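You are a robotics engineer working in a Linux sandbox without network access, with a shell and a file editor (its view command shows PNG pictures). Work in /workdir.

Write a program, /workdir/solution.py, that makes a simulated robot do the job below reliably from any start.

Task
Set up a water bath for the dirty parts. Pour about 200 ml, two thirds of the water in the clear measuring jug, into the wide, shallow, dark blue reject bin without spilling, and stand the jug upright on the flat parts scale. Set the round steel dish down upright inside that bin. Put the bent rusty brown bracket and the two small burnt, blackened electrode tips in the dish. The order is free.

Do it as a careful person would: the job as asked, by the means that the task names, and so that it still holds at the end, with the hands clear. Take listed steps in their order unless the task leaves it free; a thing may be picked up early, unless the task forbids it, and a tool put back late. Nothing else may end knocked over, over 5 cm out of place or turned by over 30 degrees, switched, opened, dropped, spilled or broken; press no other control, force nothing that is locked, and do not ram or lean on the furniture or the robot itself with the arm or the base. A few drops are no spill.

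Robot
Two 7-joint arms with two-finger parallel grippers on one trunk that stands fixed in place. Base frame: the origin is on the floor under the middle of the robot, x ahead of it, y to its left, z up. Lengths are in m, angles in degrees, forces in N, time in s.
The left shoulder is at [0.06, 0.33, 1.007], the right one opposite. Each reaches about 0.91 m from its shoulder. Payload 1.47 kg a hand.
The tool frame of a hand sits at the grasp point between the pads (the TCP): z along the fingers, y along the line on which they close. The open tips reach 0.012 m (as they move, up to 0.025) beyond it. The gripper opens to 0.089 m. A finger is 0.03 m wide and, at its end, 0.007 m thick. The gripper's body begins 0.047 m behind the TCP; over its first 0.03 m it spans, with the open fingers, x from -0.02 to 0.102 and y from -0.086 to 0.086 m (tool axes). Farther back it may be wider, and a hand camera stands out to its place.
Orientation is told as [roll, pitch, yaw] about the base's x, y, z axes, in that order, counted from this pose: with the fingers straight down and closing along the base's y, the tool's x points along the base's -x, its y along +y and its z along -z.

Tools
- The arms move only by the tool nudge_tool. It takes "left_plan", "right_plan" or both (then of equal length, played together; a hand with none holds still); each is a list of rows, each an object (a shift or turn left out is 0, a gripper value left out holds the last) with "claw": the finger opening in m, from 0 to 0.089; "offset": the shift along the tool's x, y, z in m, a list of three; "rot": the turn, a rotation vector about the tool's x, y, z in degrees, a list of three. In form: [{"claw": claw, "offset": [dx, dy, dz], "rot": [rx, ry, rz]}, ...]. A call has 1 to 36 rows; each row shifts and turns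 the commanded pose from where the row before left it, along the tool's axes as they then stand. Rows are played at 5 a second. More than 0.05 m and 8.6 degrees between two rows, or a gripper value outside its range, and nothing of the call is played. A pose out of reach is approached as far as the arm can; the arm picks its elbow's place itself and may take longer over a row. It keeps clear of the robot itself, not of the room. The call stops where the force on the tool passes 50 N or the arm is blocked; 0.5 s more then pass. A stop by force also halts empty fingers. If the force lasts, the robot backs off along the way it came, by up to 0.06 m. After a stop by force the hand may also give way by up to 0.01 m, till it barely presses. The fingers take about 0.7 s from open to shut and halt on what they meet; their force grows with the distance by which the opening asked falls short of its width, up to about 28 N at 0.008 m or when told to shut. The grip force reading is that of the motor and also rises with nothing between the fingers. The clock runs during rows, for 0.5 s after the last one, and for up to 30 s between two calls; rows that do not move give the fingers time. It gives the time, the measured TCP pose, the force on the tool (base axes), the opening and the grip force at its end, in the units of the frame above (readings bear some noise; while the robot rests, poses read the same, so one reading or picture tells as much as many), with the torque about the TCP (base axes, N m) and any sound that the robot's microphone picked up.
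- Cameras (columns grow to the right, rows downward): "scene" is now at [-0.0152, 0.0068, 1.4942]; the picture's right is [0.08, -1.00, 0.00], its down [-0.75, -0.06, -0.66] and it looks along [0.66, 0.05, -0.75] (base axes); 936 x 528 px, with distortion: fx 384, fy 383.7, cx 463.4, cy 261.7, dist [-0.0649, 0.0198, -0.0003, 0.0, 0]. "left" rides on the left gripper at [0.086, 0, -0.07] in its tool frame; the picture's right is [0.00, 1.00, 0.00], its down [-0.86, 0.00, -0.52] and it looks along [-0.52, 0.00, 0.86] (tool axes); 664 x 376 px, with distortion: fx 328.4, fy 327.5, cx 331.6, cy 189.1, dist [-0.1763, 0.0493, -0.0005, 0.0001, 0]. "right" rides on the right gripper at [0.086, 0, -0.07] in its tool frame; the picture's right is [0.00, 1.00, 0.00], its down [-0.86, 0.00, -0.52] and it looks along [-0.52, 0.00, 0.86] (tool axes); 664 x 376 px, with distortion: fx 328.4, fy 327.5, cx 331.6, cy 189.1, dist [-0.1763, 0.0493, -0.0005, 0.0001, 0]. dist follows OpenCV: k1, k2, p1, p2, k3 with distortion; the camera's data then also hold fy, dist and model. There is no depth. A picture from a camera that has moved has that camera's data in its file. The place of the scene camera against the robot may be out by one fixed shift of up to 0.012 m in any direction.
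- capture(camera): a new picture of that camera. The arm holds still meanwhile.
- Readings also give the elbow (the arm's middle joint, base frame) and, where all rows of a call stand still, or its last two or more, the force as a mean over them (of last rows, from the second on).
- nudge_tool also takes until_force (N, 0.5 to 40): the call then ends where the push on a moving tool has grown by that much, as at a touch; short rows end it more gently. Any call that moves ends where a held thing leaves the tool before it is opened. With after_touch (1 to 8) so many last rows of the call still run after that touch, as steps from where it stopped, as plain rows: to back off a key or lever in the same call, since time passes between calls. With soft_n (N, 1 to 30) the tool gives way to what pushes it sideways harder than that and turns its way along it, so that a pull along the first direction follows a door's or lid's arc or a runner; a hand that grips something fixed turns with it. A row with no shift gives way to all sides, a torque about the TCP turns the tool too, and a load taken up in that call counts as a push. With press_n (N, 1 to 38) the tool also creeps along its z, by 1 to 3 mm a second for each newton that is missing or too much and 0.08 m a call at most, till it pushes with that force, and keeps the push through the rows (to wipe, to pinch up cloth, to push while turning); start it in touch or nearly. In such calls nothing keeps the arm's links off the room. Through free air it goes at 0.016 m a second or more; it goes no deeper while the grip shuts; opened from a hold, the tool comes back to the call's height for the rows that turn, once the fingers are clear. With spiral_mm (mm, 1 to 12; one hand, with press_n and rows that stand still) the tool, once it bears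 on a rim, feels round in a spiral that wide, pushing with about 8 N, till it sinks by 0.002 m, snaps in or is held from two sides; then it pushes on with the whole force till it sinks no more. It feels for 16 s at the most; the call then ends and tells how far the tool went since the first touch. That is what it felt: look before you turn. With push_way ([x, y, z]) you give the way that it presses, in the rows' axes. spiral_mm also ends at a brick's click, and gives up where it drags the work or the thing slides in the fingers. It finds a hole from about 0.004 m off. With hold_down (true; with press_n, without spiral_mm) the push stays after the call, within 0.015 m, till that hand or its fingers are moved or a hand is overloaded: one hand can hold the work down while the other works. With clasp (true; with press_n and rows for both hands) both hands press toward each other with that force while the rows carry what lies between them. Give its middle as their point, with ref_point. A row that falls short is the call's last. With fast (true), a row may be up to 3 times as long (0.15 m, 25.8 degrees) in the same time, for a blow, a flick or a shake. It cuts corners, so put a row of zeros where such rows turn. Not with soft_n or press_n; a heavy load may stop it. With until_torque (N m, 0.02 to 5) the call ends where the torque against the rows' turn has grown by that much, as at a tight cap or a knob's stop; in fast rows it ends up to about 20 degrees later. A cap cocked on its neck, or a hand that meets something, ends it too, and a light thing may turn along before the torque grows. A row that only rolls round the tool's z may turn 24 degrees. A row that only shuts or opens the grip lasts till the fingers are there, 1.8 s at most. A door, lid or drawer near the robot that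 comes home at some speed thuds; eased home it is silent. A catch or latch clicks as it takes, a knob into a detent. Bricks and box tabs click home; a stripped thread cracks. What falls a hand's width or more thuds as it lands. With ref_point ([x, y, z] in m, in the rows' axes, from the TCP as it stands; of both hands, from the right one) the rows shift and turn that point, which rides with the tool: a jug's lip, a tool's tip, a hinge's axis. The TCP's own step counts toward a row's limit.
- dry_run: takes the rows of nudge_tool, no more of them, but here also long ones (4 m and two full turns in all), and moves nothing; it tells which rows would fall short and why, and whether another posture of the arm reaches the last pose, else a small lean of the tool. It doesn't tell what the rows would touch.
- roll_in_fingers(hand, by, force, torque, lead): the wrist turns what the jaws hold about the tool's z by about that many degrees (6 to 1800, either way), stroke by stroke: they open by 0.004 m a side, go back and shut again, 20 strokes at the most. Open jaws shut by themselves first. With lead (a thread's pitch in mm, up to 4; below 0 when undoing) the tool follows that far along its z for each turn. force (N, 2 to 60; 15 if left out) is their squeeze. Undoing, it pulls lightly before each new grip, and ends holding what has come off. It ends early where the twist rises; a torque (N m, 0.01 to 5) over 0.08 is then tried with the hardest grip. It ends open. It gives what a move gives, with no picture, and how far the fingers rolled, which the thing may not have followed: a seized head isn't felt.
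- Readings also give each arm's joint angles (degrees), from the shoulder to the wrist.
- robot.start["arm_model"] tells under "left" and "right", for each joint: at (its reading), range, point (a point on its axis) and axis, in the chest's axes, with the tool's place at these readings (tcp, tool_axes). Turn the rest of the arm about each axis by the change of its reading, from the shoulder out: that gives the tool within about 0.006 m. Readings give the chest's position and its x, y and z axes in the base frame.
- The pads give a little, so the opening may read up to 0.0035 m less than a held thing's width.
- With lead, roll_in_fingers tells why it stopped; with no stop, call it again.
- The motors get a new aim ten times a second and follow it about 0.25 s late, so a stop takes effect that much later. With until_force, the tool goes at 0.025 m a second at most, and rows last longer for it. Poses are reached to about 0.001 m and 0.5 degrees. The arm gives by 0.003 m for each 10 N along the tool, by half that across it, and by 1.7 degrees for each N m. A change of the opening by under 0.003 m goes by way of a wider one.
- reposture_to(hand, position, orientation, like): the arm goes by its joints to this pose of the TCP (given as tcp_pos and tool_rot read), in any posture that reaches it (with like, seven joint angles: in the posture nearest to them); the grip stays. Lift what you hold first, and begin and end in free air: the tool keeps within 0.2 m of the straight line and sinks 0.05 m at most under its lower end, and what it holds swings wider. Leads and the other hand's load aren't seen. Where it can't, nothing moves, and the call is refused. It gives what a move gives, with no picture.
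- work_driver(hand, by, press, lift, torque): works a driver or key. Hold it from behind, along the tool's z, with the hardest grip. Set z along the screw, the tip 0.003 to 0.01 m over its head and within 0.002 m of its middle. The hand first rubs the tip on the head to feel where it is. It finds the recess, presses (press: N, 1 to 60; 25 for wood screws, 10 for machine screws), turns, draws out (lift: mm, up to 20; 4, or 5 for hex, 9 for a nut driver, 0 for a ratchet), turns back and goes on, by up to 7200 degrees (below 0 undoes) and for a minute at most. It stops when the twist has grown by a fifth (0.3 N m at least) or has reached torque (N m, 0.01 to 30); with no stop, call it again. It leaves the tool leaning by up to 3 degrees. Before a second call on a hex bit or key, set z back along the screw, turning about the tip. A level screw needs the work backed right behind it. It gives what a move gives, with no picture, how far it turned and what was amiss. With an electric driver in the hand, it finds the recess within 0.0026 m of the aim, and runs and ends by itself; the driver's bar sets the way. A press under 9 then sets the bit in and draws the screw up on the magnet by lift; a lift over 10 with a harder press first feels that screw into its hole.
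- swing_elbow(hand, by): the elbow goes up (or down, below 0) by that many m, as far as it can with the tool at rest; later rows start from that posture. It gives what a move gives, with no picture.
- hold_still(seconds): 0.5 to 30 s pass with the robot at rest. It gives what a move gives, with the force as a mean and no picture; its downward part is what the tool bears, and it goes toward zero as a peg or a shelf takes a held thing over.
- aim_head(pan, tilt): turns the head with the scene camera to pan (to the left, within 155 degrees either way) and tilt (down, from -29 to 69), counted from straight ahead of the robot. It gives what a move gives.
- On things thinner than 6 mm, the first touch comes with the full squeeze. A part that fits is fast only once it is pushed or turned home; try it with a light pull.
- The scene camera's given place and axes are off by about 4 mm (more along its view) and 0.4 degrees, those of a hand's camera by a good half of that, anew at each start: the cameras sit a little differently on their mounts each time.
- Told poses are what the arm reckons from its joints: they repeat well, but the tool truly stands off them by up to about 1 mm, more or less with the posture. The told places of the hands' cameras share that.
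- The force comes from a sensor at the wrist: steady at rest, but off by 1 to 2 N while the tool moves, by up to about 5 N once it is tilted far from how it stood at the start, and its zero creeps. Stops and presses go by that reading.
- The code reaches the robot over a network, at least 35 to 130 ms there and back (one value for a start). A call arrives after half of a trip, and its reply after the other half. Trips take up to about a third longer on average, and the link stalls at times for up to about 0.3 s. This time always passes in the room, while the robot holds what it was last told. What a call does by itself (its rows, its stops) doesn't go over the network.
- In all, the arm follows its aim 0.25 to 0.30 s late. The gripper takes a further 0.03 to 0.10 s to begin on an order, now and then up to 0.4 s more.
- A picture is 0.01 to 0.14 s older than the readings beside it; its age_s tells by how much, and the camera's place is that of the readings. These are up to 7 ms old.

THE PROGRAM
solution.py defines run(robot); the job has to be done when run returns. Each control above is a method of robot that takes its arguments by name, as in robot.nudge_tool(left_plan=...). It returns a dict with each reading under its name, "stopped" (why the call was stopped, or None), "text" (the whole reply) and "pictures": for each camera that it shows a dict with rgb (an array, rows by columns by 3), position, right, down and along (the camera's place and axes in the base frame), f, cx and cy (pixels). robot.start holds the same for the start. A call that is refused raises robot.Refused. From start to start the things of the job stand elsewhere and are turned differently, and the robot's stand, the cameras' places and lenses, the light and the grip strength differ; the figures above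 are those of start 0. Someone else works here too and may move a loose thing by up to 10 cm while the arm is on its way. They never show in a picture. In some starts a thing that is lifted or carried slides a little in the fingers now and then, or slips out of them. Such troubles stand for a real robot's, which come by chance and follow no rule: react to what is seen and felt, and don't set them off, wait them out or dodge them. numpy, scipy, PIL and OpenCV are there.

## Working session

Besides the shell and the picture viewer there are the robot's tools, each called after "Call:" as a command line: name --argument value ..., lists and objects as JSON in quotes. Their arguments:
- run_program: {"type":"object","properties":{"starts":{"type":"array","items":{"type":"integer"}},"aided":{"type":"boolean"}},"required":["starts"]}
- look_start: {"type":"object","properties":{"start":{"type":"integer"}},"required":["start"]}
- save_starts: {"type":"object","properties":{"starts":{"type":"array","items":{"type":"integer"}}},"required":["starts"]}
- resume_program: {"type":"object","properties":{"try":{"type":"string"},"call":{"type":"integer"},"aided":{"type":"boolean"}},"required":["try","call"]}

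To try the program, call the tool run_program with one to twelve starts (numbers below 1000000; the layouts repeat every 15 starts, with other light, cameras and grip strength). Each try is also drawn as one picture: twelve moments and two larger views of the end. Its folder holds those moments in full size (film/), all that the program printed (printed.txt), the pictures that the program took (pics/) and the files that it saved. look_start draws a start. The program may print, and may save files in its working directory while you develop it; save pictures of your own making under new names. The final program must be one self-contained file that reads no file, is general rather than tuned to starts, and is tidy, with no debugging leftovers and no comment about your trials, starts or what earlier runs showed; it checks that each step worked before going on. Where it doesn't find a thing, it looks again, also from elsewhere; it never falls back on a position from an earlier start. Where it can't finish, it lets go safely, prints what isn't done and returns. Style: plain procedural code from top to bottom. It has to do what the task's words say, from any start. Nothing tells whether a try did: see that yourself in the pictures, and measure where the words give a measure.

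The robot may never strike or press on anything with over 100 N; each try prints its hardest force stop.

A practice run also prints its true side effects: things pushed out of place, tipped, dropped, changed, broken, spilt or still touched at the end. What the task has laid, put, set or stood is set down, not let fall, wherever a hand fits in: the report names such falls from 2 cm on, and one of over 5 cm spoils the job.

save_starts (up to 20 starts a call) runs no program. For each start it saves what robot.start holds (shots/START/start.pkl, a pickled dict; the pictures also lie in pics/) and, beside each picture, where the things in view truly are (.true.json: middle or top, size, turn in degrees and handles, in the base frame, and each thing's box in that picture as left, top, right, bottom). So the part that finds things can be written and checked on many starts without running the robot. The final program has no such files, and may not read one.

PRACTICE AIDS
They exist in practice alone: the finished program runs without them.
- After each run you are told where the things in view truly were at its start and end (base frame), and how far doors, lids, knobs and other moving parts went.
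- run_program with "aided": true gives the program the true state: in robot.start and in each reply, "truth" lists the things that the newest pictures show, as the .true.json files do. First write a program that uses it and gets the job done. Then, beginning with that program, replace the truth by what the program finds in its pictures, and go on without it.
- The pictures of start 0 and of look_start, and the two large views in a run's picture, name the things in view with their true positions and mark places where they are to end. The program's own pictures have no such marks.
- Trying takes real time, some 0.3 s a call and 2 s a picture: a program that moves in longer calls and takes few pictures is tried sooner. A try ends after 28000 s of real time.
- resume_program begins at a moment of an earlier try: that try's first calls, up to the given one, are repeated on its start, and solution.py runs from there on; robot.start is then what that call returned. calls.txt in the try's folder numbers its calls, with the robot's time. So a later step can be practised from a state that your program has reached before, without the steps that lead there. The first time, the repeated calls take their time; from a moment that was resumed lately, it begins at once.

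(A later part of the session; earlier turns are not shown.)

View /workdir/m.png

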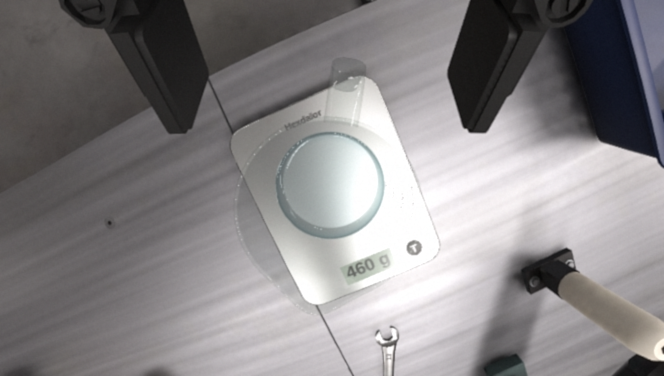

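Call:
run_program --starts '[15,16,17,19,20,21]' --aided true

```text
start 15: the program ran to its end; ended at 214 s after 142 calls; force stops 0; side effects: none; picture: runs/010_start15/film.png
truly, at the start (base frame, m): measuring jug middle [0.67, -0.281, 0.972], turned 46.0 degrees; blue reject bin middle [0.659, -0.05, 0.95], turned -89.0 degrees; parts scale pan top [0.642, -0.5, 0.918], turned 90.0 degrees; steel parts dish middle [0.749, 0.303, 0.921], turned -133.0 degrees; reject bin top [0.659, -0.05, 0.904], turned -89.0 degrees; bent rusty bracket middle [0.569, 0.41, 0.911], turned 8.0 degrees; burnt electrode tip middle [0.747, 0.446, 0.909], turned 48.0 degrees; burnt electrode tip middle [0.724, 0.506, 0.909], turned -165.0 degrees
truly, at the end (base frame, m): measuring jug middle [0.642, -0.493, 0.99], turned 56.0 degrees; blue reject bin middle [0.659, -0.05, 0.95], turned -89.0 degrees; parts scale pan top [0.642, -0.5, 0.918], turned 90.0 degrees; steel parts dish middle [0.683, -0.052, 0.925], turned -161.0 degrees; reject bin top [0.659, -0.05, 0.904], turned -89.0 degrees; bent rusty bracket middle [0.729, -0.019, 0.935], turned -148.0 degrees; burnt electrode tip middle [0.668, -0.034, 0.927], turned 108.0 degrees; burnt electrode tip middle [0.7, 0.415, 0.908], turned 134.0 degrees
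truly, parts that move: parts scale tare button slides from 0 (shut) to 2 (open) mm: -0 at the start, -0 to -0 on the way, -0 at the end
0.98]
  143s first tip over dish: F [-0.2, -0.3, 0.0] T [0.04, -0.02, 0.0] gap 0.0175 at [0.738, 0.319, 0.983] yaw 49.0 tilt 4 inhand [-0.003  0.001  0.022] q [1, 34, 0, 66, -2, 70, 12]
touched True [ 0.0005 -0.0002  0.0029]
  147s first tip down: F [0.1, -0.2, 0.6] T [0.02, 0.0, 0.0] gap 0.0175 at [0.739, 0.319, 0.926] yaw 49.0 tilt 3 inhand [-0.003  0.001  0.021] q [1, 35, 0, 74, -2, 61, 12]
MOVED first tip [ 0.73961707  0.32007823 47.68335463] [  0.727   0.312 136.   ]
  149s first tip laid: F [0.2, -0.2, -0.1] T [0.03, 0.03, 0.01] gap 0.0257 at [0.727, 0.312, 0.923] yaw 136.0 tilt 88 inhand [-0.027  0.006  0.08 ] q [1, 35, 0, 65, -2, 70, 12]
second tip grip 0.05 facing 15 10 0.046
down True
  165s second tip shut: F [0.1, 0.0, 0.5] T [-0.01, 0.02, 0.0] gap 0.0175 at [0.724, 0.505, 0.909] yaw -166.0 tilt 0 inhand [-0.003  0.001  0.022] q [-14, 37, 0, 74, 0, 59, 0]
second tip lay 0.14 facing 15 [ 0.17  0.04 -0.98]
Traceback (most recent call last):
  File "solution.py", line 815, in run
    step(bot, *args)
    ~~~~^^^^^^^^^^^^
  File "solution.py", line 701, in lay_part
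    move_freely(bot, hand, path, speed=0.15)
    ~~~~~~~~~~~^^^^^^^^^^^^^^^^^^^^^^^^^^^^^
  File "solution.py", line 220, in move_freely
    raise Trouble(f"the {hand} hand was stopped on its way ({bot.now['stopped']})")
<run_path>.Trouble: the left hand was stopped on its way (stopped in row 12 (left hand): the held thing left the tool; the commanded pose is now the measured one)

dish grip 1.78 [ 0.33  0.1  -0.94] [ 0.29 -0.96 -0.  ]
down True
  188s dish shut: F [0.2, 0.4, 0.6] T [0.0, 0.05, 0.01] gap 0.006 at [0.749, 0.303, 0.921] yaw -134.0 tilt 0 inhand [ 0.001 -0.06   0.04 ] q [7, 19, -1, 104, -12, 39, -58]
dish down 1.78 room 0.0072514186159277905
  190s dish lifted: F [0.4, -0.2, -4.1] T [-0.11, 0.36, 0.01] gap 0.006 at [0.748, 0.301, 0.935] yaw -134.0 tilt 1 inhand [ 0.001 -0.06   0.04 ] q [7, 18, 0, 103, -11, 42, -59]
  194s dish over bin: F [0.2, 0.2, -3.7] T [0.01, 0.37, -0.02] gap 0.0055 at [0.683, -0.052, 1.04] yaw -161.0 tilt 2 inhand [ 0.002 -0.06   0.044] q [25, 23, 14, 78, -16, 62, -60]
touched True [-0.0003 -0.0003  0.0039]
  200s dish down: F [0.3, -0.3, -2.6] T [0.08, 0.31, -0.01] gap 0.0053 at [0.684, -0.052, 0.926] yaw -161.0 tilt 2 inhand [ 0.002 -0.06   0.044] q [24, 26, 13, 92, -19, 45, -56]
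  208s dish end: F [0.2, 0.1, 0.7] T [0.03, 0.09, -0.02] gap 0.0888 at [0.683, -0.052, 0.925] yaw -161.0 tilt 0 inhand [-0.071  0.003  0.191] q [21, 3, 10, 111, -2, 20, 1]

start 16: the program ran to its end; ended at 158 s after 101 calls; force stops 0; side effects: none; picture: runs/010_start16/film.png
truly, at the start (base frame, m): measuring jug middle [0.68, 0.274, 0.972], turned -122.0 degrees; blue reject bin middle [0.426, 0.495, 0.95], turned -24.0 degrees; parts scale pan top [0.783, 0.124, 0.918], turned 135.0 degrees; steel parts dish middle [0.223, 0.668, 0.921], turned 135.0 degrees; reject bin top [0.426, 0.495, 0.904], turned -24.0 degrees; burnt electrode tip middle [0.132, 0.814, 0.909], turned 32.0 degrees
truly, at the end (base frame, m): measuring jug middle [0.786, 0.108, 0.99], turned -84.0 degrees; blue reject bin middle [0.426, 0.495, 0.95], turned -24.0 degrees; parts scale pan top [0.783, 0.124, 0.918], turned 135.0 degrees; steel parts dish middle [0.416, 0.473, 0.925], turned 120.0 degrees; reject bin top [0.426, 0.495, 0.904], turned -24.0 degrees
truly, parts that move: parts scale tare button slides from 0 (shut) to 2 (open) mm: -0 at the start, -0 to -0 on the way, -0 at the end
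.056] q [7, 31, 16, 74, 1, 46, -25]
  96s jug end: F [0.4, -0.1, -0.2] T [0.01, 0.02, 0.0] gap 0.0889 at [0.786, 0.108, 0.99] yaw -84.0 tilt 0 inhand [-0.051  0.014  0.176] q [15, 12, 1, 89, 0, 38, 0]
bracket grip 0.65 facing 80 10 0.076
down True
  112s bracket shut: F [-0.1, -0.1, 0.0] T [0.02, -0.01, -0.01] gap 0.0479 at [0.265, 0.967, 0.911] yaw -10.0 tilt 0 inhand [-0.003 -0.001  0.023] q [-70, 33, -2, 79, 0, 58, 8]
bracket lay 0.02 facing 80 [ 0.03  0.17 -0.98]
Traceback (most recent call last):
  File "solution.py", line 815, in run
    step(bot, *args)
    ~~~~^^^^^^^^^^^^
  File "solution.py", line 701, in lay_part
    move_freely(bot, hand, path, speed=0.15)
    ~~~~~~~~~~~^^^^^^^^^^^^^^^^^^^^^^^^^^^^^
  File "solution.py", line 220, in move_freely
    raise Trouble(f"the {hand} hand was stopped on its way ({bot.now['stopped']})")
<run_path>.Trouble: the left hand was stopped on its way (stopped in row 8 (left hand): the held thing left the tool; the commanded pose is now the measured one)

Traceback (most recent call last):
  File "solution.py", line 815, in run
    step(bot, *args)
    ~~~~^^^^^^^^^^^^
  File "solution.py", line 680, in lay_part
    part = things[name]
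           ~~~~~~^^^^^^
KeyError: 'first tip'

Traceback (most recent call last):
  File "solution.py", line 815, in run
    step(bot, *args)
    ~~~~^^^^^^^^^^^^
  File "solution.py", line 680, in lay_part
    part = things[name]
           ~~~~~~^^^^^^
KeyError: 'second tip'

dish grip 1.18 [-0.17 -0.3  -0.94] [-0.87  0.5  -0.  ]
down True
  134s dish shut: F [-0.4, -2.4, 1.0] T [0.01, 0.14, 0.07] gap 0.0061 at [0.223, 0.668, 0.921] yaw 134.0 tilt 0 inhand [-0.    -0.061  0.039] q [-59, 13, -5, 104, 0, 83, 87]
dish down 1.18 room 0.010572976667485287
  135s dish lifted: F [-0.1, -0.1, -3.2] T [0.19, -0.11, 0.0] gap 0.0061 at [0.224, 0.669, 0.936] yaw 134.0 tilt 1 inhand [-0.    -0.061  0.04 ] q [-59, 12, -5, 102, 0, 85, 86]
  139s dish over bin: F [0.2, 0.0, -2.8] T [0.17, -0.1, -0.01] gap 0.0053 at [0.416, 0.472, 1.043] yaw 121.0 tilt 2 inhand [-0.    -0.06   0.043] q [-37, 10, 8, 87, 6, 102, 111]
touched True [0.0002 0.     0.0026]
  145s dish down: F [0.2, 0.0, -3.2] T [0.13, -0.08, -0.01] gap 0.0053 at [0.416, 0.473, 0.926] yaw 120.0 tilt 1 inhand [ 0.    -0.06   0.042] q [-40, 12, 11, 104, 5, 83, 110]
  154s dish end: F [-0.2, -0.1, -0.6] T [0.03, -0.06, 0.0] gap 0.0889 at [0.416, 0.473, 0.925] yaw 120.0 tilt 0 inhand [-0.071 -0.     0.192] q [-21, -58, 0, 149, -1, 53, 1]

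start 17: the program ran to its end; ended at 245 s after 148 calls; force stops 0; side effects: none; picture: runs/010_start17/film.png
truly, at the start (base frame, m): measuring jug middle [0.58, -0.247, 0.972], turned 168.0 degrees; blue reject bin middle [0.671, 0.101, 0.95], turned 110.0 degrees; parts scale pan top [0.642, -0.43, 0.918], turned 90.0 degrees; steel parts dish middle [0.63, 0.35, 0.921], turned 90.0 degrees; reject bin top [0.671, 0.101, 0.904], turned 110.0 degrees; bent rusty bracket middle [0.817, 0.386, 0.911], turned 47.0 degrees; burnt electrode tip middle [0.702, 0.45, 0.909], turned 10.0 degrees; burnt electrode tip middle [0.641, 0.666, 0.909], turned 142.0 degrees
truly, at the end (base frame, m): measuring jug middle [0.637, -0.413, 0.99], turned 108.0 degrees; blue reject bin middle [0.671, 0.101, 0.95], turned 110.0 degrees; parts scale pan top [0.642, -0.43, 0.918], turned 90.0 degrees; steel parts dish middle [0.696, 0.103, 0.925], turned 112.0 degrees; reject bin top [0.671, 0.101, 0.904], turned 110.0 degrees; bent rusty bracket middle [0.694, 0.103, 0.929], turned 70.0 degrees; burnt electrode tip middle [0.73, 0.087, 0.927], turned -39.0 degrees; burnt electrode tip middle [0.66, 0.117, 0.927], turned -90.0 degrees
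truly, parts that move: parts scale tare button slides from 0 (shut) to 2 (open) mm: -0 at the start, -0 to -0 on the way, -0 at the end
tip lay 2.3 facing -50 [-0. -0. -1.]
  158s first tip over dish: F [0.5, -0.2, 0.1] T [0.03, 0.07, 0.0] gap 0.0171 at [0.657, 0.322, 0.985] yaw -58.0 tilt 9 inhand [-0.002  0.     0.02 ] q [-10, 26, 14, 78, -6, 78, -45]
touched True [ 0.0005  0.0002 -0.0006]
  162s first tip down: F [0.1, -0.3, 1.1] T [0.05, 0.02, 0.0] gap 0.0171 at [0.657, 0.323, 0.924] yaw -57.0 tilt 9 inhand [-0.003  0.     0.02 ] q [-10, 27, 14, 86, -7, 68, -44]
  165s first tip laid: F [-0.2, -0.4, 0.1] T [0.06, -0.04, 0.0] gap 0.0255 at [0.657, 0.323, 0.923] yaw -61.0 tilt 0 inhand [-0.002  0.001  0.081] q [-9, 26, 14, 78, -6, 78, -46]
second tip grip 0.05 facing 30 10 0.046
down True
  182s second tip shut: F [0.2, 0.3, 0.0] T [-0.03, 0.03, -0.01] gap 0.0177 at [0.641, 0.666, 0.909] yaw 141.0 tilt 1 inhand [-0.002  0.     0.021] q [-29, 34, -1, 79, 1, 57, 0]
second tip lay 2.42 facing 135 [ 0.  0. -1.]
  187s second tip over dish: F [0.5, 0.0, -0.1] T [0.02, 0.06, -0.01] gap 0.0177 at [0.603, 0.377, 0.985] yaw -114.0 tilt 10 inhand [-0.003  0.     0.021] q [3, 13, -10, 94, 3, 73, 128]
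touched True [-0.0003 -0.0004 -0.0003]
  191s second tip down: F [0.5, -0.2, 0.7] T [0.04, 0.03, 0.0] gap 0.0177 at [0.603, 0.376, 0.924] yaw -114.0 tilt 10 inhand [-0.003 -0.     0.021] q [4, 15, -10, 102, 3, 63, 128]
  194s second tip laid: F [-0.1, -0.2, -0.2] T [0.03, -0.02, -0.01] gap 0.0261 at [0.603, 0.376, 0.923] yaw -113.0 tilt 0 inhand [-0.003 -0.001  0.082] q [4, 13, -10, 94, 2, 73, 129]
dish grip 3.28 [ 0.25 -0.34 -0.91] [-0.34 -0.91  0.24]
down True
  218s dish shut: F [1.5, 1.5, 2.9] T [0.09, -0.01, 0.15] gap 0.0069 at [0.629, 0.349, 0.921] yaw 87.0 tilt 0 inhand [-0.008 -0.06   0.04 ] q [-6, 2, -7, 124, 31, 48, -140]
dish down 1.74 room 0.01219112393329122
  220s dish lifted: F [-0.4, -0.3, -4.4] T [0.15, 0.23, 0.03] gap 0.0069 at [0.628, 0.346, 0.934] yaw 87.0 tilt 1 inhand [-0.008 -0.061  0.039] q [-6, 0, -7, 124, 30, 49, -139]
  224s dish over bin: F [-0.2, 0.7, -5.2] T [-0.15, 0.27, -0.03] gap 0.0063 at [0.695, 0.106, 1.046] yaw 116.0 tilt 1 inhand [-0.007 -0.06   0.039] q [10, 8, 13, 101, -2, 46, -54]
touched True [-0.0012  0.0001  0.0032]
  231s dish down: F [-0.3, 0.2, -2.3] T [-0.03, 0.18, -0.03] gap 0.006 at [0.695, 0.105, 0.927] yaw 114.0 tilt 3 inhand [-0.006 -0.061  0.042] q [11, 14, 12, 113, -6, 29, -50]
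  239s dish end: F [-0.6, 0.2, -0.2] T [-0.02, -0.06, -0.01] gap 0.0888 at [0.696, 0.103, 0.925] yaw 112.0 tilt 0 inhand [-0.068  0.005  0.192] q [18, -8, 1, 123, 0, 19, 0]

start 19: the program ran to its end; ended at 237 s after 147 calls; force stops 0; side effects: none; picture: runs/010_start19/film.png
truly, at the start (base frame, m): measuring jug middle [0.662, -0.104, 0.972], turned 15.0 degrees; blue reject bin middle [0.692, 0.218, 0.95], turned 89.0 degrees; parts scale pan top [0.692, -0.328, 0.918], turned 90.0 degrees; steel parts dish middle [0.613, 0.465, 0.921], turned 3.0 degrees; reject bin top [0.692, 0.218, 0.904], turned 89.0 degrees; bent rusty bracket middle [0.796, 0.459, 0.911], turned -153.0 degrees; burnt electrode tip middle [0.642, 0.581, 0.909], turned -107.0 degrees; burnt electrode tip middle [0.611, 0.762, 0.909], turned 160.0 degrees
truly, at the end (base frame, m): measuring jug middle [0.708, -0.336, 0.99], turned -26.0 degrees; blue reject bin middle [0.692, 0.218, 0.95], turned 89.0 degrees; parts scale pan top [0.692, -0.328, 0.918], turned 90.0 degrees; steel parts dish middle [0.717, 0.217, 0.925], turned 13.0 degrees; reject bin top [0.692, 0.218, 0.904], turned 89.0 degrees; bent rusty bracket middle [0.717, 0.217, 0.929], turned -143.0 degrees; burnt electrode tip middle [0.741, 0.187, 0.927], turned -37.0 degrees; burnt electrode tip middle [0.692, 0.246, 0.927], turned -116.0 degrees
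truly, parts that move: parts scale tare button slides from 0 (shut) to 2 (open) mm: -0 at the start, -0 to -0 on the way, -0 at the end

first tip lay 3.11 facing 113 [ 0.  0. -1.]
  152s first tip over dish: F [-0.3, -0.2, 0.3] T [0.03, -0.04, 0.01] gap 0.0175 at [0.633, 0.432, 0.984] yaw -47.0 tilt 0 inhand [ 0.    -0.     0.019] q [-3, 22, -9, 83, 3, 76, 101]
touched True [-0.0002 -0.      0.0001]
  157s first tip down: F [-0.2, 0.4, 0.9] T [-0.04, -0.07, 0.01] gap 0.0175 at [0.632, 0.432, 0.923] yaw -47.0 tilt 0 inhand [0.    0.    0.019] q [-3, 23, -9, 92, 4, 66, 101]
  159s first tip laid: F [-0.5, 0.3, 0.1] T [-0.04, -0.07, 0.01] gap 0.0255 at [0.632, 0.432, 0.923] yaw -47.0 tilt 0 inhand [0.001 0.    0.079] q [-3, 21, -9, 84, 4, 75, 101]
second tip grip 0.2 facing 38 20 0.046
down True
  176s second tip shut: F [-0.5, 0.3, 0.0] T [-0.05, -0.05, -0.02] gap 0.0175 at [0.611, 0.762, 0.909] yaw 160.0 tilt 0 inhand [-0.006  0.001  0.023] q [-38, 32, 0, 85, 0, 43, 0]
second tip lay 1.81 facing 113 [-0.07  0.16 -0.98]
  181s second tip over dish: F [-0.6, 0.3, 0.4] T [-0.06, -0.09, 0.0] gap 0.0175 at [0.594, 0.497, 0.985] yaw -125.0 tilt 10 inhand [-0.006 -0.     0.023] q [-5, 18, -10, 88, -7, 76, 100]
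touched True [ 0.0005  0.0007 -0.0002]
  185s second tip down: F [-0.3, 0.4, 1.1] T [-0.06, -0.09, -0.01] gap 0.0175 at [0.594, 0.498, 0.924] yaw -125.0 tilt 10 inhand [-0.006 -0.     0.023] q [-5, 19, -10, 96, -8, 66, 102]
  188s second tip laid: F [-0.8, 0.5, 0.5] T [-0.08, -0.12, -0.01] gap 0.026 at [0.594, 0.498, 0.923] yaw -126.0 tilt 0 inhand [-0.017 -0.001  0.082] q [-5, 18, -10, 88, -7, 75, 101]
dish grip 3.39 [ 0.3  -0.16 -0.94] [-0.45 -0.89 -0.  ]
down True
  211s dish shut: F [-0.1, 0.1, 0.1] T [0.01, 0.01, -0.09] gap 0.006 at [0.613, 0.465, 0.921] yaw 3.0 tilt 0 inhand [ 0.001 -0.061  0.039] q [-17, 3, -6, 123, 23, 43, -156]
dish down 1.17 room 0.010572976667485218
  213s dish lifted: F [0.1, 0.4, -4.6] T [0.07, 0.28, -0.01] gap 0.006 at [0.612, 0.466, 0.937] yaw 3.0 tilt 1 inhand [ 0.    -0.061  0.039] q [-18, 2, -7, 122, 22, 46, -155]
  217s dish over bin: F [0.2, 0.4, -4.2] T [0.04, 0.34, 0.0] gap 0.006 at [0.717, 0.218, 1.047] yaw 13.0 tilt 1 inhand [ 0.    -0.06   0.039] q [-1, 8, 9, 98, 2, 54, -100]
touched True [ 0.0006 -0.0002 -0.0011]
  223s dish down: F [0.4, 0.5, -2.4] T [0.0, 0.15, -0.03] gap 0.006 at [0.717, 0.217, 0.925] yaw 13.0 tilt 0 inhand [ 0.001 -0.061  0.039] q [-1, 13, 9, 112, 1, 35, -100]
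  232s dish end: F [0.9, 0.7, -0.1] T [-0.08, 0.09, -0.08] gap 0.0887 at [0.717, 0.217, 0.925] yaw 13.0 tilt 0 inhand [-0.074  0.001  0.191] q [5, -9, 4, 124, 2, 18, -2]

start 20: the program ran to its end; ended at 235 s after 148 calls; force stops 0; side effects: none; picture: runs/010_start20/film.png
truly, at the start (base frame, m): measuring jug middle [0.503, -0.261, 0.972], turned -179.0 degrees; blue reject bin middle [0.59, 0.012, 0.95], turned -96.0 degrees; parts scale pan top [0.554, -0.43, 0.918], turned 90.0 degrees; steel parts dish middle [0.614, 0.355, 0.921], turned -76.0 degrees; reject bin top [0.59, 0.012, 0.904], turned -96.0 degrees; bent rusty bracket middle [0.818, 0.421, 0.911], turned 64.0 degrees; burnt electrode tip middle [0.444, 0.364, 0.909], turned 70.0 degrees; burnt electrode tip middle [0.462, 0.671, 0.909], turned -9.0 degrees
truly, at the end (base frame, m): measuring jug middle [0.54, -0.42, 0.99], turned 142.0 degrees; blue reject bin middle [0.59, 0.012, 0.95], turned -96.0 degrees; parts scale pan top [0.554, -0.43, 0.918], turned 90.0 degrees; steel parts dish middle [0.615, 0.008, 0.925], turned 131.0 degrees; reject bin top [0.59, 0.012, 0.904], turned -96.0 degrees; bent rusty bracket middle [0.614, 0.007, 0.929], turned -88.0 degrees; burnt electrode tip middle [0.652, 0.006, 0.927], turned -113.0 degrees; burnt electrode tip middle [0.651, 0.005, 0.945], turned 139.0 degrees
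truly, parts that move: parts scale tare button slides from 0 (shut) to 2 (open) mm: -0 at the start, -0 to -0 on the way, -0 at the end
tip lay 2.34 facing -25 [-0. -0. -1.]
  150s first tip over dish: F [-0.1, 0.3, -0.5] T [-0.04, -0.01, -0.01] gap 0.0175 at [0.582, 0.374, 0.984] yaw 40.0 tilt 1 inhand [-0.    -0.     0.018] q [-3, 9, -2, 100, 0, 70, -30]
touched True [-0.0005 -0.0002  0.0001]
  154s first tip down: F [0.1, 0.3, 0.3] T [-0.04, -0.02, 0.0] gap 0.0175 at [0.581, 0.374, 0.923] yaw 40.0 tilt 0 inhand [ 0.    -0.     0.018] q [-3, 12, -2, 107, 0, 62, -30]
  157s first tip laid: F [0.0, 0.7, -0.4] T [-0.1, 0.0, 0.01] gap 0.0256 at [0.581, 0.374, 0.923] yaw 40.0 tilt 0 inhand [ 0.001 -0.     0.078] q [-3, 9, -2, 100, 0, 71, -30]
second tip grip 0.0 facing 40 0 0.046
down True
  172s second tip shut: F [0.0, 0.1, 0.0] T [-0.01, 0.0, 0.0] gap 0.0175 at [0.462, 0.671, 0.909] yaw -9.0 tilt 0 inhand [0.    0.    0.019] q [-37, 13, -3, 107, 1, 60, -1]
second tip lay 3.23 facing -20 [-0. -0. -1.]
  178s second tip over dish: F [-0.3, 0.4, -0.1] T [-0.07, -0.05, 0.0] gap 0.0175 at [0.583, 0.375, 0.983] yaw -68.0 tilt 0 inhand [ 0.001 -0.001  0.019] q [-17, 9, 14, 100, -2, 71, -23]
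touched True [ 0.0005 -0.0002  0.0181]
  181s second tip down: F [-0.1, 0.4, 0.5] T [-0.06, -0.04, 0.01] gap 0.0175 at [0.581, 0.374, 0.941] yaw -69.0 tilt 1 inhand [-0.     0.     0.019] q [-17, 11, 13, 105, -3, 64, -23]
not seen second tip
  184s second tip laid: F [0.0, 0.2, -0.5] T [-0.04, -0.01, 0.0] gap 0.0256 at [0.581, 0.374, 0.941] yaw -69.0 tilt 0 inhand [0.001 0.    0.079] q [-17, 9, 13, 97, -2, 74, -24]
dish grip 2.93 [-0.04  0.42 -0.91] [0.76 0.61 0.24]
down True
  204s dish shut: F [-1.5, 0.4, 2.6] T [-0.18, -0.06, 0.04] gap 0.0053 at [0.617, 0.356, 0.922] yaw -80.0 tilt 2 inhand [-0.007 -0.061  0.038] q [11, 33, 0, 77, -24, 78, 59]
dish down 2.65 room 0.007968398427132942
  206s dish lifted: F [0.1, 0.3, -4.5] T [-0.27, -0.22, 0.0] gap 0.0053 at [0.616, 0.357, 0.936] yaw -79.0 tilt 2 inhand [-0.008 -0.061  0.038] q [12, 33, 0, 76, -24, 80, 59]
  215s dish over bin: F [0.1, 0.4, -4.3] T [0.04, 0.32, -0.01] gap 0.0053 at [0.615, 0.008, 1.046] yaw 131.0 tilt 1 inhand [-0.008 -0.061  0.039] q [21, 1, 7, 108, 13, 49, -86]
touched True [-0.0002  0.0001  0.0001]
  221s dish down: F [-0.5, 0.4, -2.2] T [0.07, 0.22, 0.02] gap 0.0053 at [0.614, 0.007, 0.926] yaw 131.0 tilt 2 inhand [-0.008 -0.061  0.039] q [21, 8, 9, 121, 17, 30, -92]
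  230s dish end: F [-0.1, 0.3, -0.1] T [-0.03, -0.01, 0.0] gap 0.0888 at [0.615, 0.008, 0.925] yaw 131.0 tilt 0 inhand [-0.071  0.001  0.192] q [29, -14, 1, 130, 1, 18, -1]

start 21: the program ran to its end; ended at 224 s after 142 calls; force stops 0; side effects: none; picture: runs/010_start21/film.png
truly, at the start (base frame, m): measuring jug middle [0.652, -0.186, 0.972], turned 39.0 degrees; blue reject bin middle [0.671, 0.101, 0.95], turned -4.0 degrees; parts scale pan top [0.692, -0.402, 0.918], turned 90.0 degrees; steel parts dish middle [0.673, 0.409, 0.921], turned -22.0 degrees; reject bin top [0.671, 0.101, 0.904], turned -4.0 degrees; bent rusty bracket middle [0.875, 0.327, 0.911], turned -176.0 degrees; burnt electrode tip middle [0.563, 0.717, 0.909], turned -161.0 degrees; burnt electrode tip middle [0.691, 0.579, 0.909], turned 6.0 degrees; parts scale middle [0.71, -0.402, 0.909], turned 90.0 degrees
truly, at the end (base frame, m): measuring jug middle [0.688, -0.384, 0.99], turned 100.0 degrees; blue reject bin middle [0.671, 0.101, 0.95], turned -4.0 degrees; parts scale pan top [0.692, -0.402, 0.918], turned 90.0 degrees; steel parts dish middle [0.671, 0.076, 0.925], turned -37.0 degrees; reject bin top [0.671, 0.101, 0.904], turned -4.0 degrees; bent rusty bracket middle [0.679, 0.072, 0.929], turned 138.0 degrees; burnt electrode tip middle [0.689, 0.07, 0.949], turned -175.0 degrees; burnt electrode tip middle [0.641, 0.081, 0.935], turned -42.0 degrees
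truly, parts that move: parts scale tare button slides from 0 (shut) to 2 (open) mm: -0 at the start, -0 to -0 on the way, -0 at the end
0.0 facing 38 [ 0. -0. -1.]
  145s first tip over dish: F [0.3, 0.0, 0.1] T [0.0, 0.06, 0.01] gap 0.0175 at [0.693, 0.409, 0.983] yaw -161.0 tilt 1 inhand [ 0.001 -0.     0.019] q [-10, 36, 6, 61, -3, 83, 32]
touched True [0.0004 0.0002 0.022 ]
  149s first tip down: F [0.2, 0.0, 0.4] T [-0.01, 0.03, 0.01] gap 0.0175 at [0.693, 0.41, 0.945] yaw -161.0 tilt 0 inhand [ 0.001 -0.     0.019] q [-10, 35, 5, 69, -3, 76, 32]
  152s first tip laid: F [0.0, 0.2, 0.0] T [-0.03, 0.03, 0.02] gap 0.0257 at [0.693, 0.41, 0.945] yaw -161.0 tilt 0 inhand [ 0.    -0.     0.078] q [-10, 36, 5, 58, -3, 86, 32]
second tip grip 0.05 facing 22 10 0.046
down True
  169s second tip shut: F [0.3, 0.0, -0.2] T [0.0, 0.05, 0.02] gap 0.0175 at [0.691, 0.579, 0.909] yaw 6.0 tilt 0 inhand [-0.003 -0.     0.022] q [-21, 35, -1, 77, 1, 58, 0]
second tip lay 0.0 facing 22 [ 0.16  0.06 -0.98]
  173s second tip over dish: F [0.3, 0.1, 0.0] T [-0.02, 0.06, 0.0] gap 0.0175 at [0.653, 0.409, 0.983] yaw 5.0 tilt 0 inhand [-0.002 -0.     0.021] q [-8, 16, 1, 93, -3, 61, 16]
touched True [0.0007 0.0002 0.0219]
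  176s second tip down: F [0.0, 0.1, 0.9] T [0.01, 0.03, 0.01] gap 0.0175 at [0.654, 0.41, 0.945] yaw 6.0 tilt 0 inhand [-0.002 -0.001  0.022] q [-8, 18, 1, 97, -4, 56, 17]
MOVED second tip [0.65364084 0.40927066 6.15384079] [  0.643   0.407 -28.   ]
  179s second tip laid: F [0.2, 0.0, 0.1] T [0.0, 0.04, 0.0] gap 0.0257 at [0.693, 0.41, 0.945] yaw -161.0 tilt 0 inhand [0.024 0.015 0.087] q [-7, 16, 1, 90, -3, 65, 16]
dish grip 1.23 [ 0.13 -0.31 -0.94] [ 0.92  0.39 -0.  ]
down True
  198s dish shut: F [0.4, -0.9, 1.1] T [0.02, 0.02, -0.04] gap 0.0059 at [0.673, 0.41, 0.921] yaw -22.0 tilt 0 inhand [0.001 0.06  0.039] q [-21, 26, 0, 88, 22, 66, -7]
dish down 1.23 room 0.010165290577071523
  200s dish lifted: F [0.1, 0.1, -4.2] T [0.29, 0.15, 0.0] gap 0.0059 at [0.673, 0.412, 0.936] yaw -21.0 tilt 1 inhand [0.   0.06 0.04] q [-21, 26, 0, 87, 21, 68, -6]
  205s dish over bin: F [0.0, 0.4, -4.1] T [0.27, 0.08, 0.02] gap 0.0049 at [0.671, 0.077, 1.044] yaw -34.0 tilt 2 inhand [0.001 0.059 0.042] q [2, 22, 11, 77, 14, 73, 22]
touched True [-0.0008  0.0003  0.0084]
  210s dish down: F [0.2, 0.1, -3.7] T [0.31, 0.12, -0.01] gap 0.0032 at [0.67, 0.075, 0.927] yaw -38.0 tilt 2 inhand [0.001 0.06  0.047] q [2, 24, 11, 92, 16, 57, 17]
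  219s dish end: F [0.3, -0.1, 0.4] T [0.04, 0.09, 0.02] gap 0.0888 at [0.671, 0.076, 0.925] yaw -37.0 tilt 0 inhand [-0.072 -0.001  0.191] q [22, -10, 1, 126, 0, 18, 0]
```

```bash
cd /workdir; ls; ls dev runs; wc -l dev/*.py; cat dev/p0_head.py
```

```text
dev
m.png
m0.png
m1.png
m2.png
m_jug.png
pics
runs
shots
solution.py
start0
dev:
a1.py
a2.py
base0.py
ex1.py
ex2.py
ex3.py
ex4.py
ex5.py
ex6.py
kin.py
mont.py
offline.py
p0_head.py
p1_arm.py
p2_stub.py
p3_job.py
tagpics.py
vis.py

runs:
002_start0
003_start11
004_start3
005_start11
006_start3
007_start10
008_start3
009_start13
010_start15
010_start16
010_start17
010_start19
010_start20
010_start21
   16 dev/a1.py
   11 dev/a2.py
   46 dev/base0.py
   28 dev/ex1.py
   14 dev/ex2.py
   56 dev/ex3.py
   48 dev/ex4.py
   48 dev/ex5.py
   43 dev/ex6.py
   34 dev/kin.py
   11 dev/mont.py
   27 dev/offline.py
  104 dev/p0_head.py
  263 dev/p1_arm.py
   62 dev/p2_stub.py
  391 dev/p3_job.py
    9 dev/tagpics.py
   16 dev/vis.py
 1227 total
"""Sets up a water bath for the dirty parts.

One hand takes the jug by its rim, pours two thirds of the water into the bin and stands the jug
on the scale. Then the bracket and the two tips are laid in the dish, and the dish is set into the
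bin. Things are found by fitting their shapes to the camera pictures, and are looked at again
before each grasp and before anything is set down.

Poses are 4 x 4 matrices in the base frame, lengths are in metres and angles in degrees. The place
of a thing on the bench is (x, y, yaw).
"""
from itertools import product
from types import SimpleNamespace

import cv2
import numpy as np
from scipy import ndimage, optimize
from scipy.spatial.transform import Rotation

HANDS = ("left", "right")
BENCH = 0.9
TRAVEL_HEIGHT = 1.17
REACH = 0.95
OPEN = 0.089

# The bin's x is its long axis, the jug's x points to its handle, the scale's x to its display.
BIN_RIM, BIN_BASE, BIN_HEIGHT, BIN_FLOOR = (0.165, 0.105), (0.149, 0.089), 0.1, 0.004
JUG_FOOT, JUG_RIM, JUG_HEIGHT, JUG_LIP, JUG_HANDLE = 0.05, 0.06, 0.145, 0.07, 0.096
DISH_FOOT, DISH_RIM, DISH_HEIGHT, DISH_FLOOR = 0.058, 0.074, 0.042, 0.014
SCALE_HALF, SCALE_HEIGHT, SCALE_PAN = (0.11, 0.085), 0.018, -0.018
PART_SIZE = {"bracket": (0.09, 0.044, 0.022), "tip": (0.018, 0.018, 0.018)}
BRACKET_HAT = 0.048
WATER_ML, POUR_ML = 300, 200


class Trouble(Exception):
    """A step did not work out."""


# ---------------------------------------------------------------- poses

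def shift(x=0.0, y=0.0, z=0.0):
    pose = np.eye(4)
    pose[:3, 3] = x, y, z
    return pose


def turn(axis, angle):
    pose = np.eye(4)
    pose[:3, :3] = cv2.Rodrigues(np.eye(3)["xyz".index(axis)] * np.radians(angle))[0]
    return pose


def standing(place, height=0.0):
    """The pose of a thing that stands at this place, so high above the bench."""
    return shift(place[0], place[1], BENCH + height) @ turn("z", place[2])


def pointing(lean):
    """A hand that points down, leant so that the fingers point towards its camera's side (+x)."""
    return turn("y", -lean) @ turn("x", 180)


def apply(pose, points):
    return np.asarray(points) @ pose[:3, :3].T + pose[:3, 3]


def bearing(vector):
    return np.degrees(np.arctan2(vector[1], vector[0]))


def heading(angle):
    return np.array([np.cos(np.radians(angle)), np.sin(np.radians(angle))])


def wrap(angle, period=360):
    return (angle + period / 2) % period - period / 2


def apart(a, b):
    return float(np.hypot(a[0] - b[0], a[1] - b[1]))


def turn_between(a, b):
    """The rotation vector (degrees, in the axes of a) that turns pose a into pose b."""
    return Rotation.from_matrix(a[:3, :3].T @ b[:3, :3]).as_rotvec(degrees=True)


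def swept(start, goal, yaw):
    """Poses that take a level thing from start straight to the point goal while it turns by yaw."""
    way = np.asarray(goal) - start[:3, 3]
    count = int(max(abs(yaw) / 20, np.linalg.norm(way) / 0.08)) + 1
    return [shift(*(way * k / count)) @ start @ turn("z", yaw * k / count) for k in range(1, count + 1)]


def block(xs, ys, zs, step):
    """Points that fill the box between these bounds."""
    axes = [np.linspace(low, high, int(np.ceil((high - low) / step)) + 1) for low, high in (xs, ys, zs)]
    return np.stack(np.meshgrid(*axes), -1).reshape(-1, 3)


def ring(radius, height, count=48):
    angles = np.linspace(0, 2 * np.pi, count, endpoint=False)
    return np.column_stack([radius * np.cos(angles), radius * np.sin(angles), np.full(count, height)])
```

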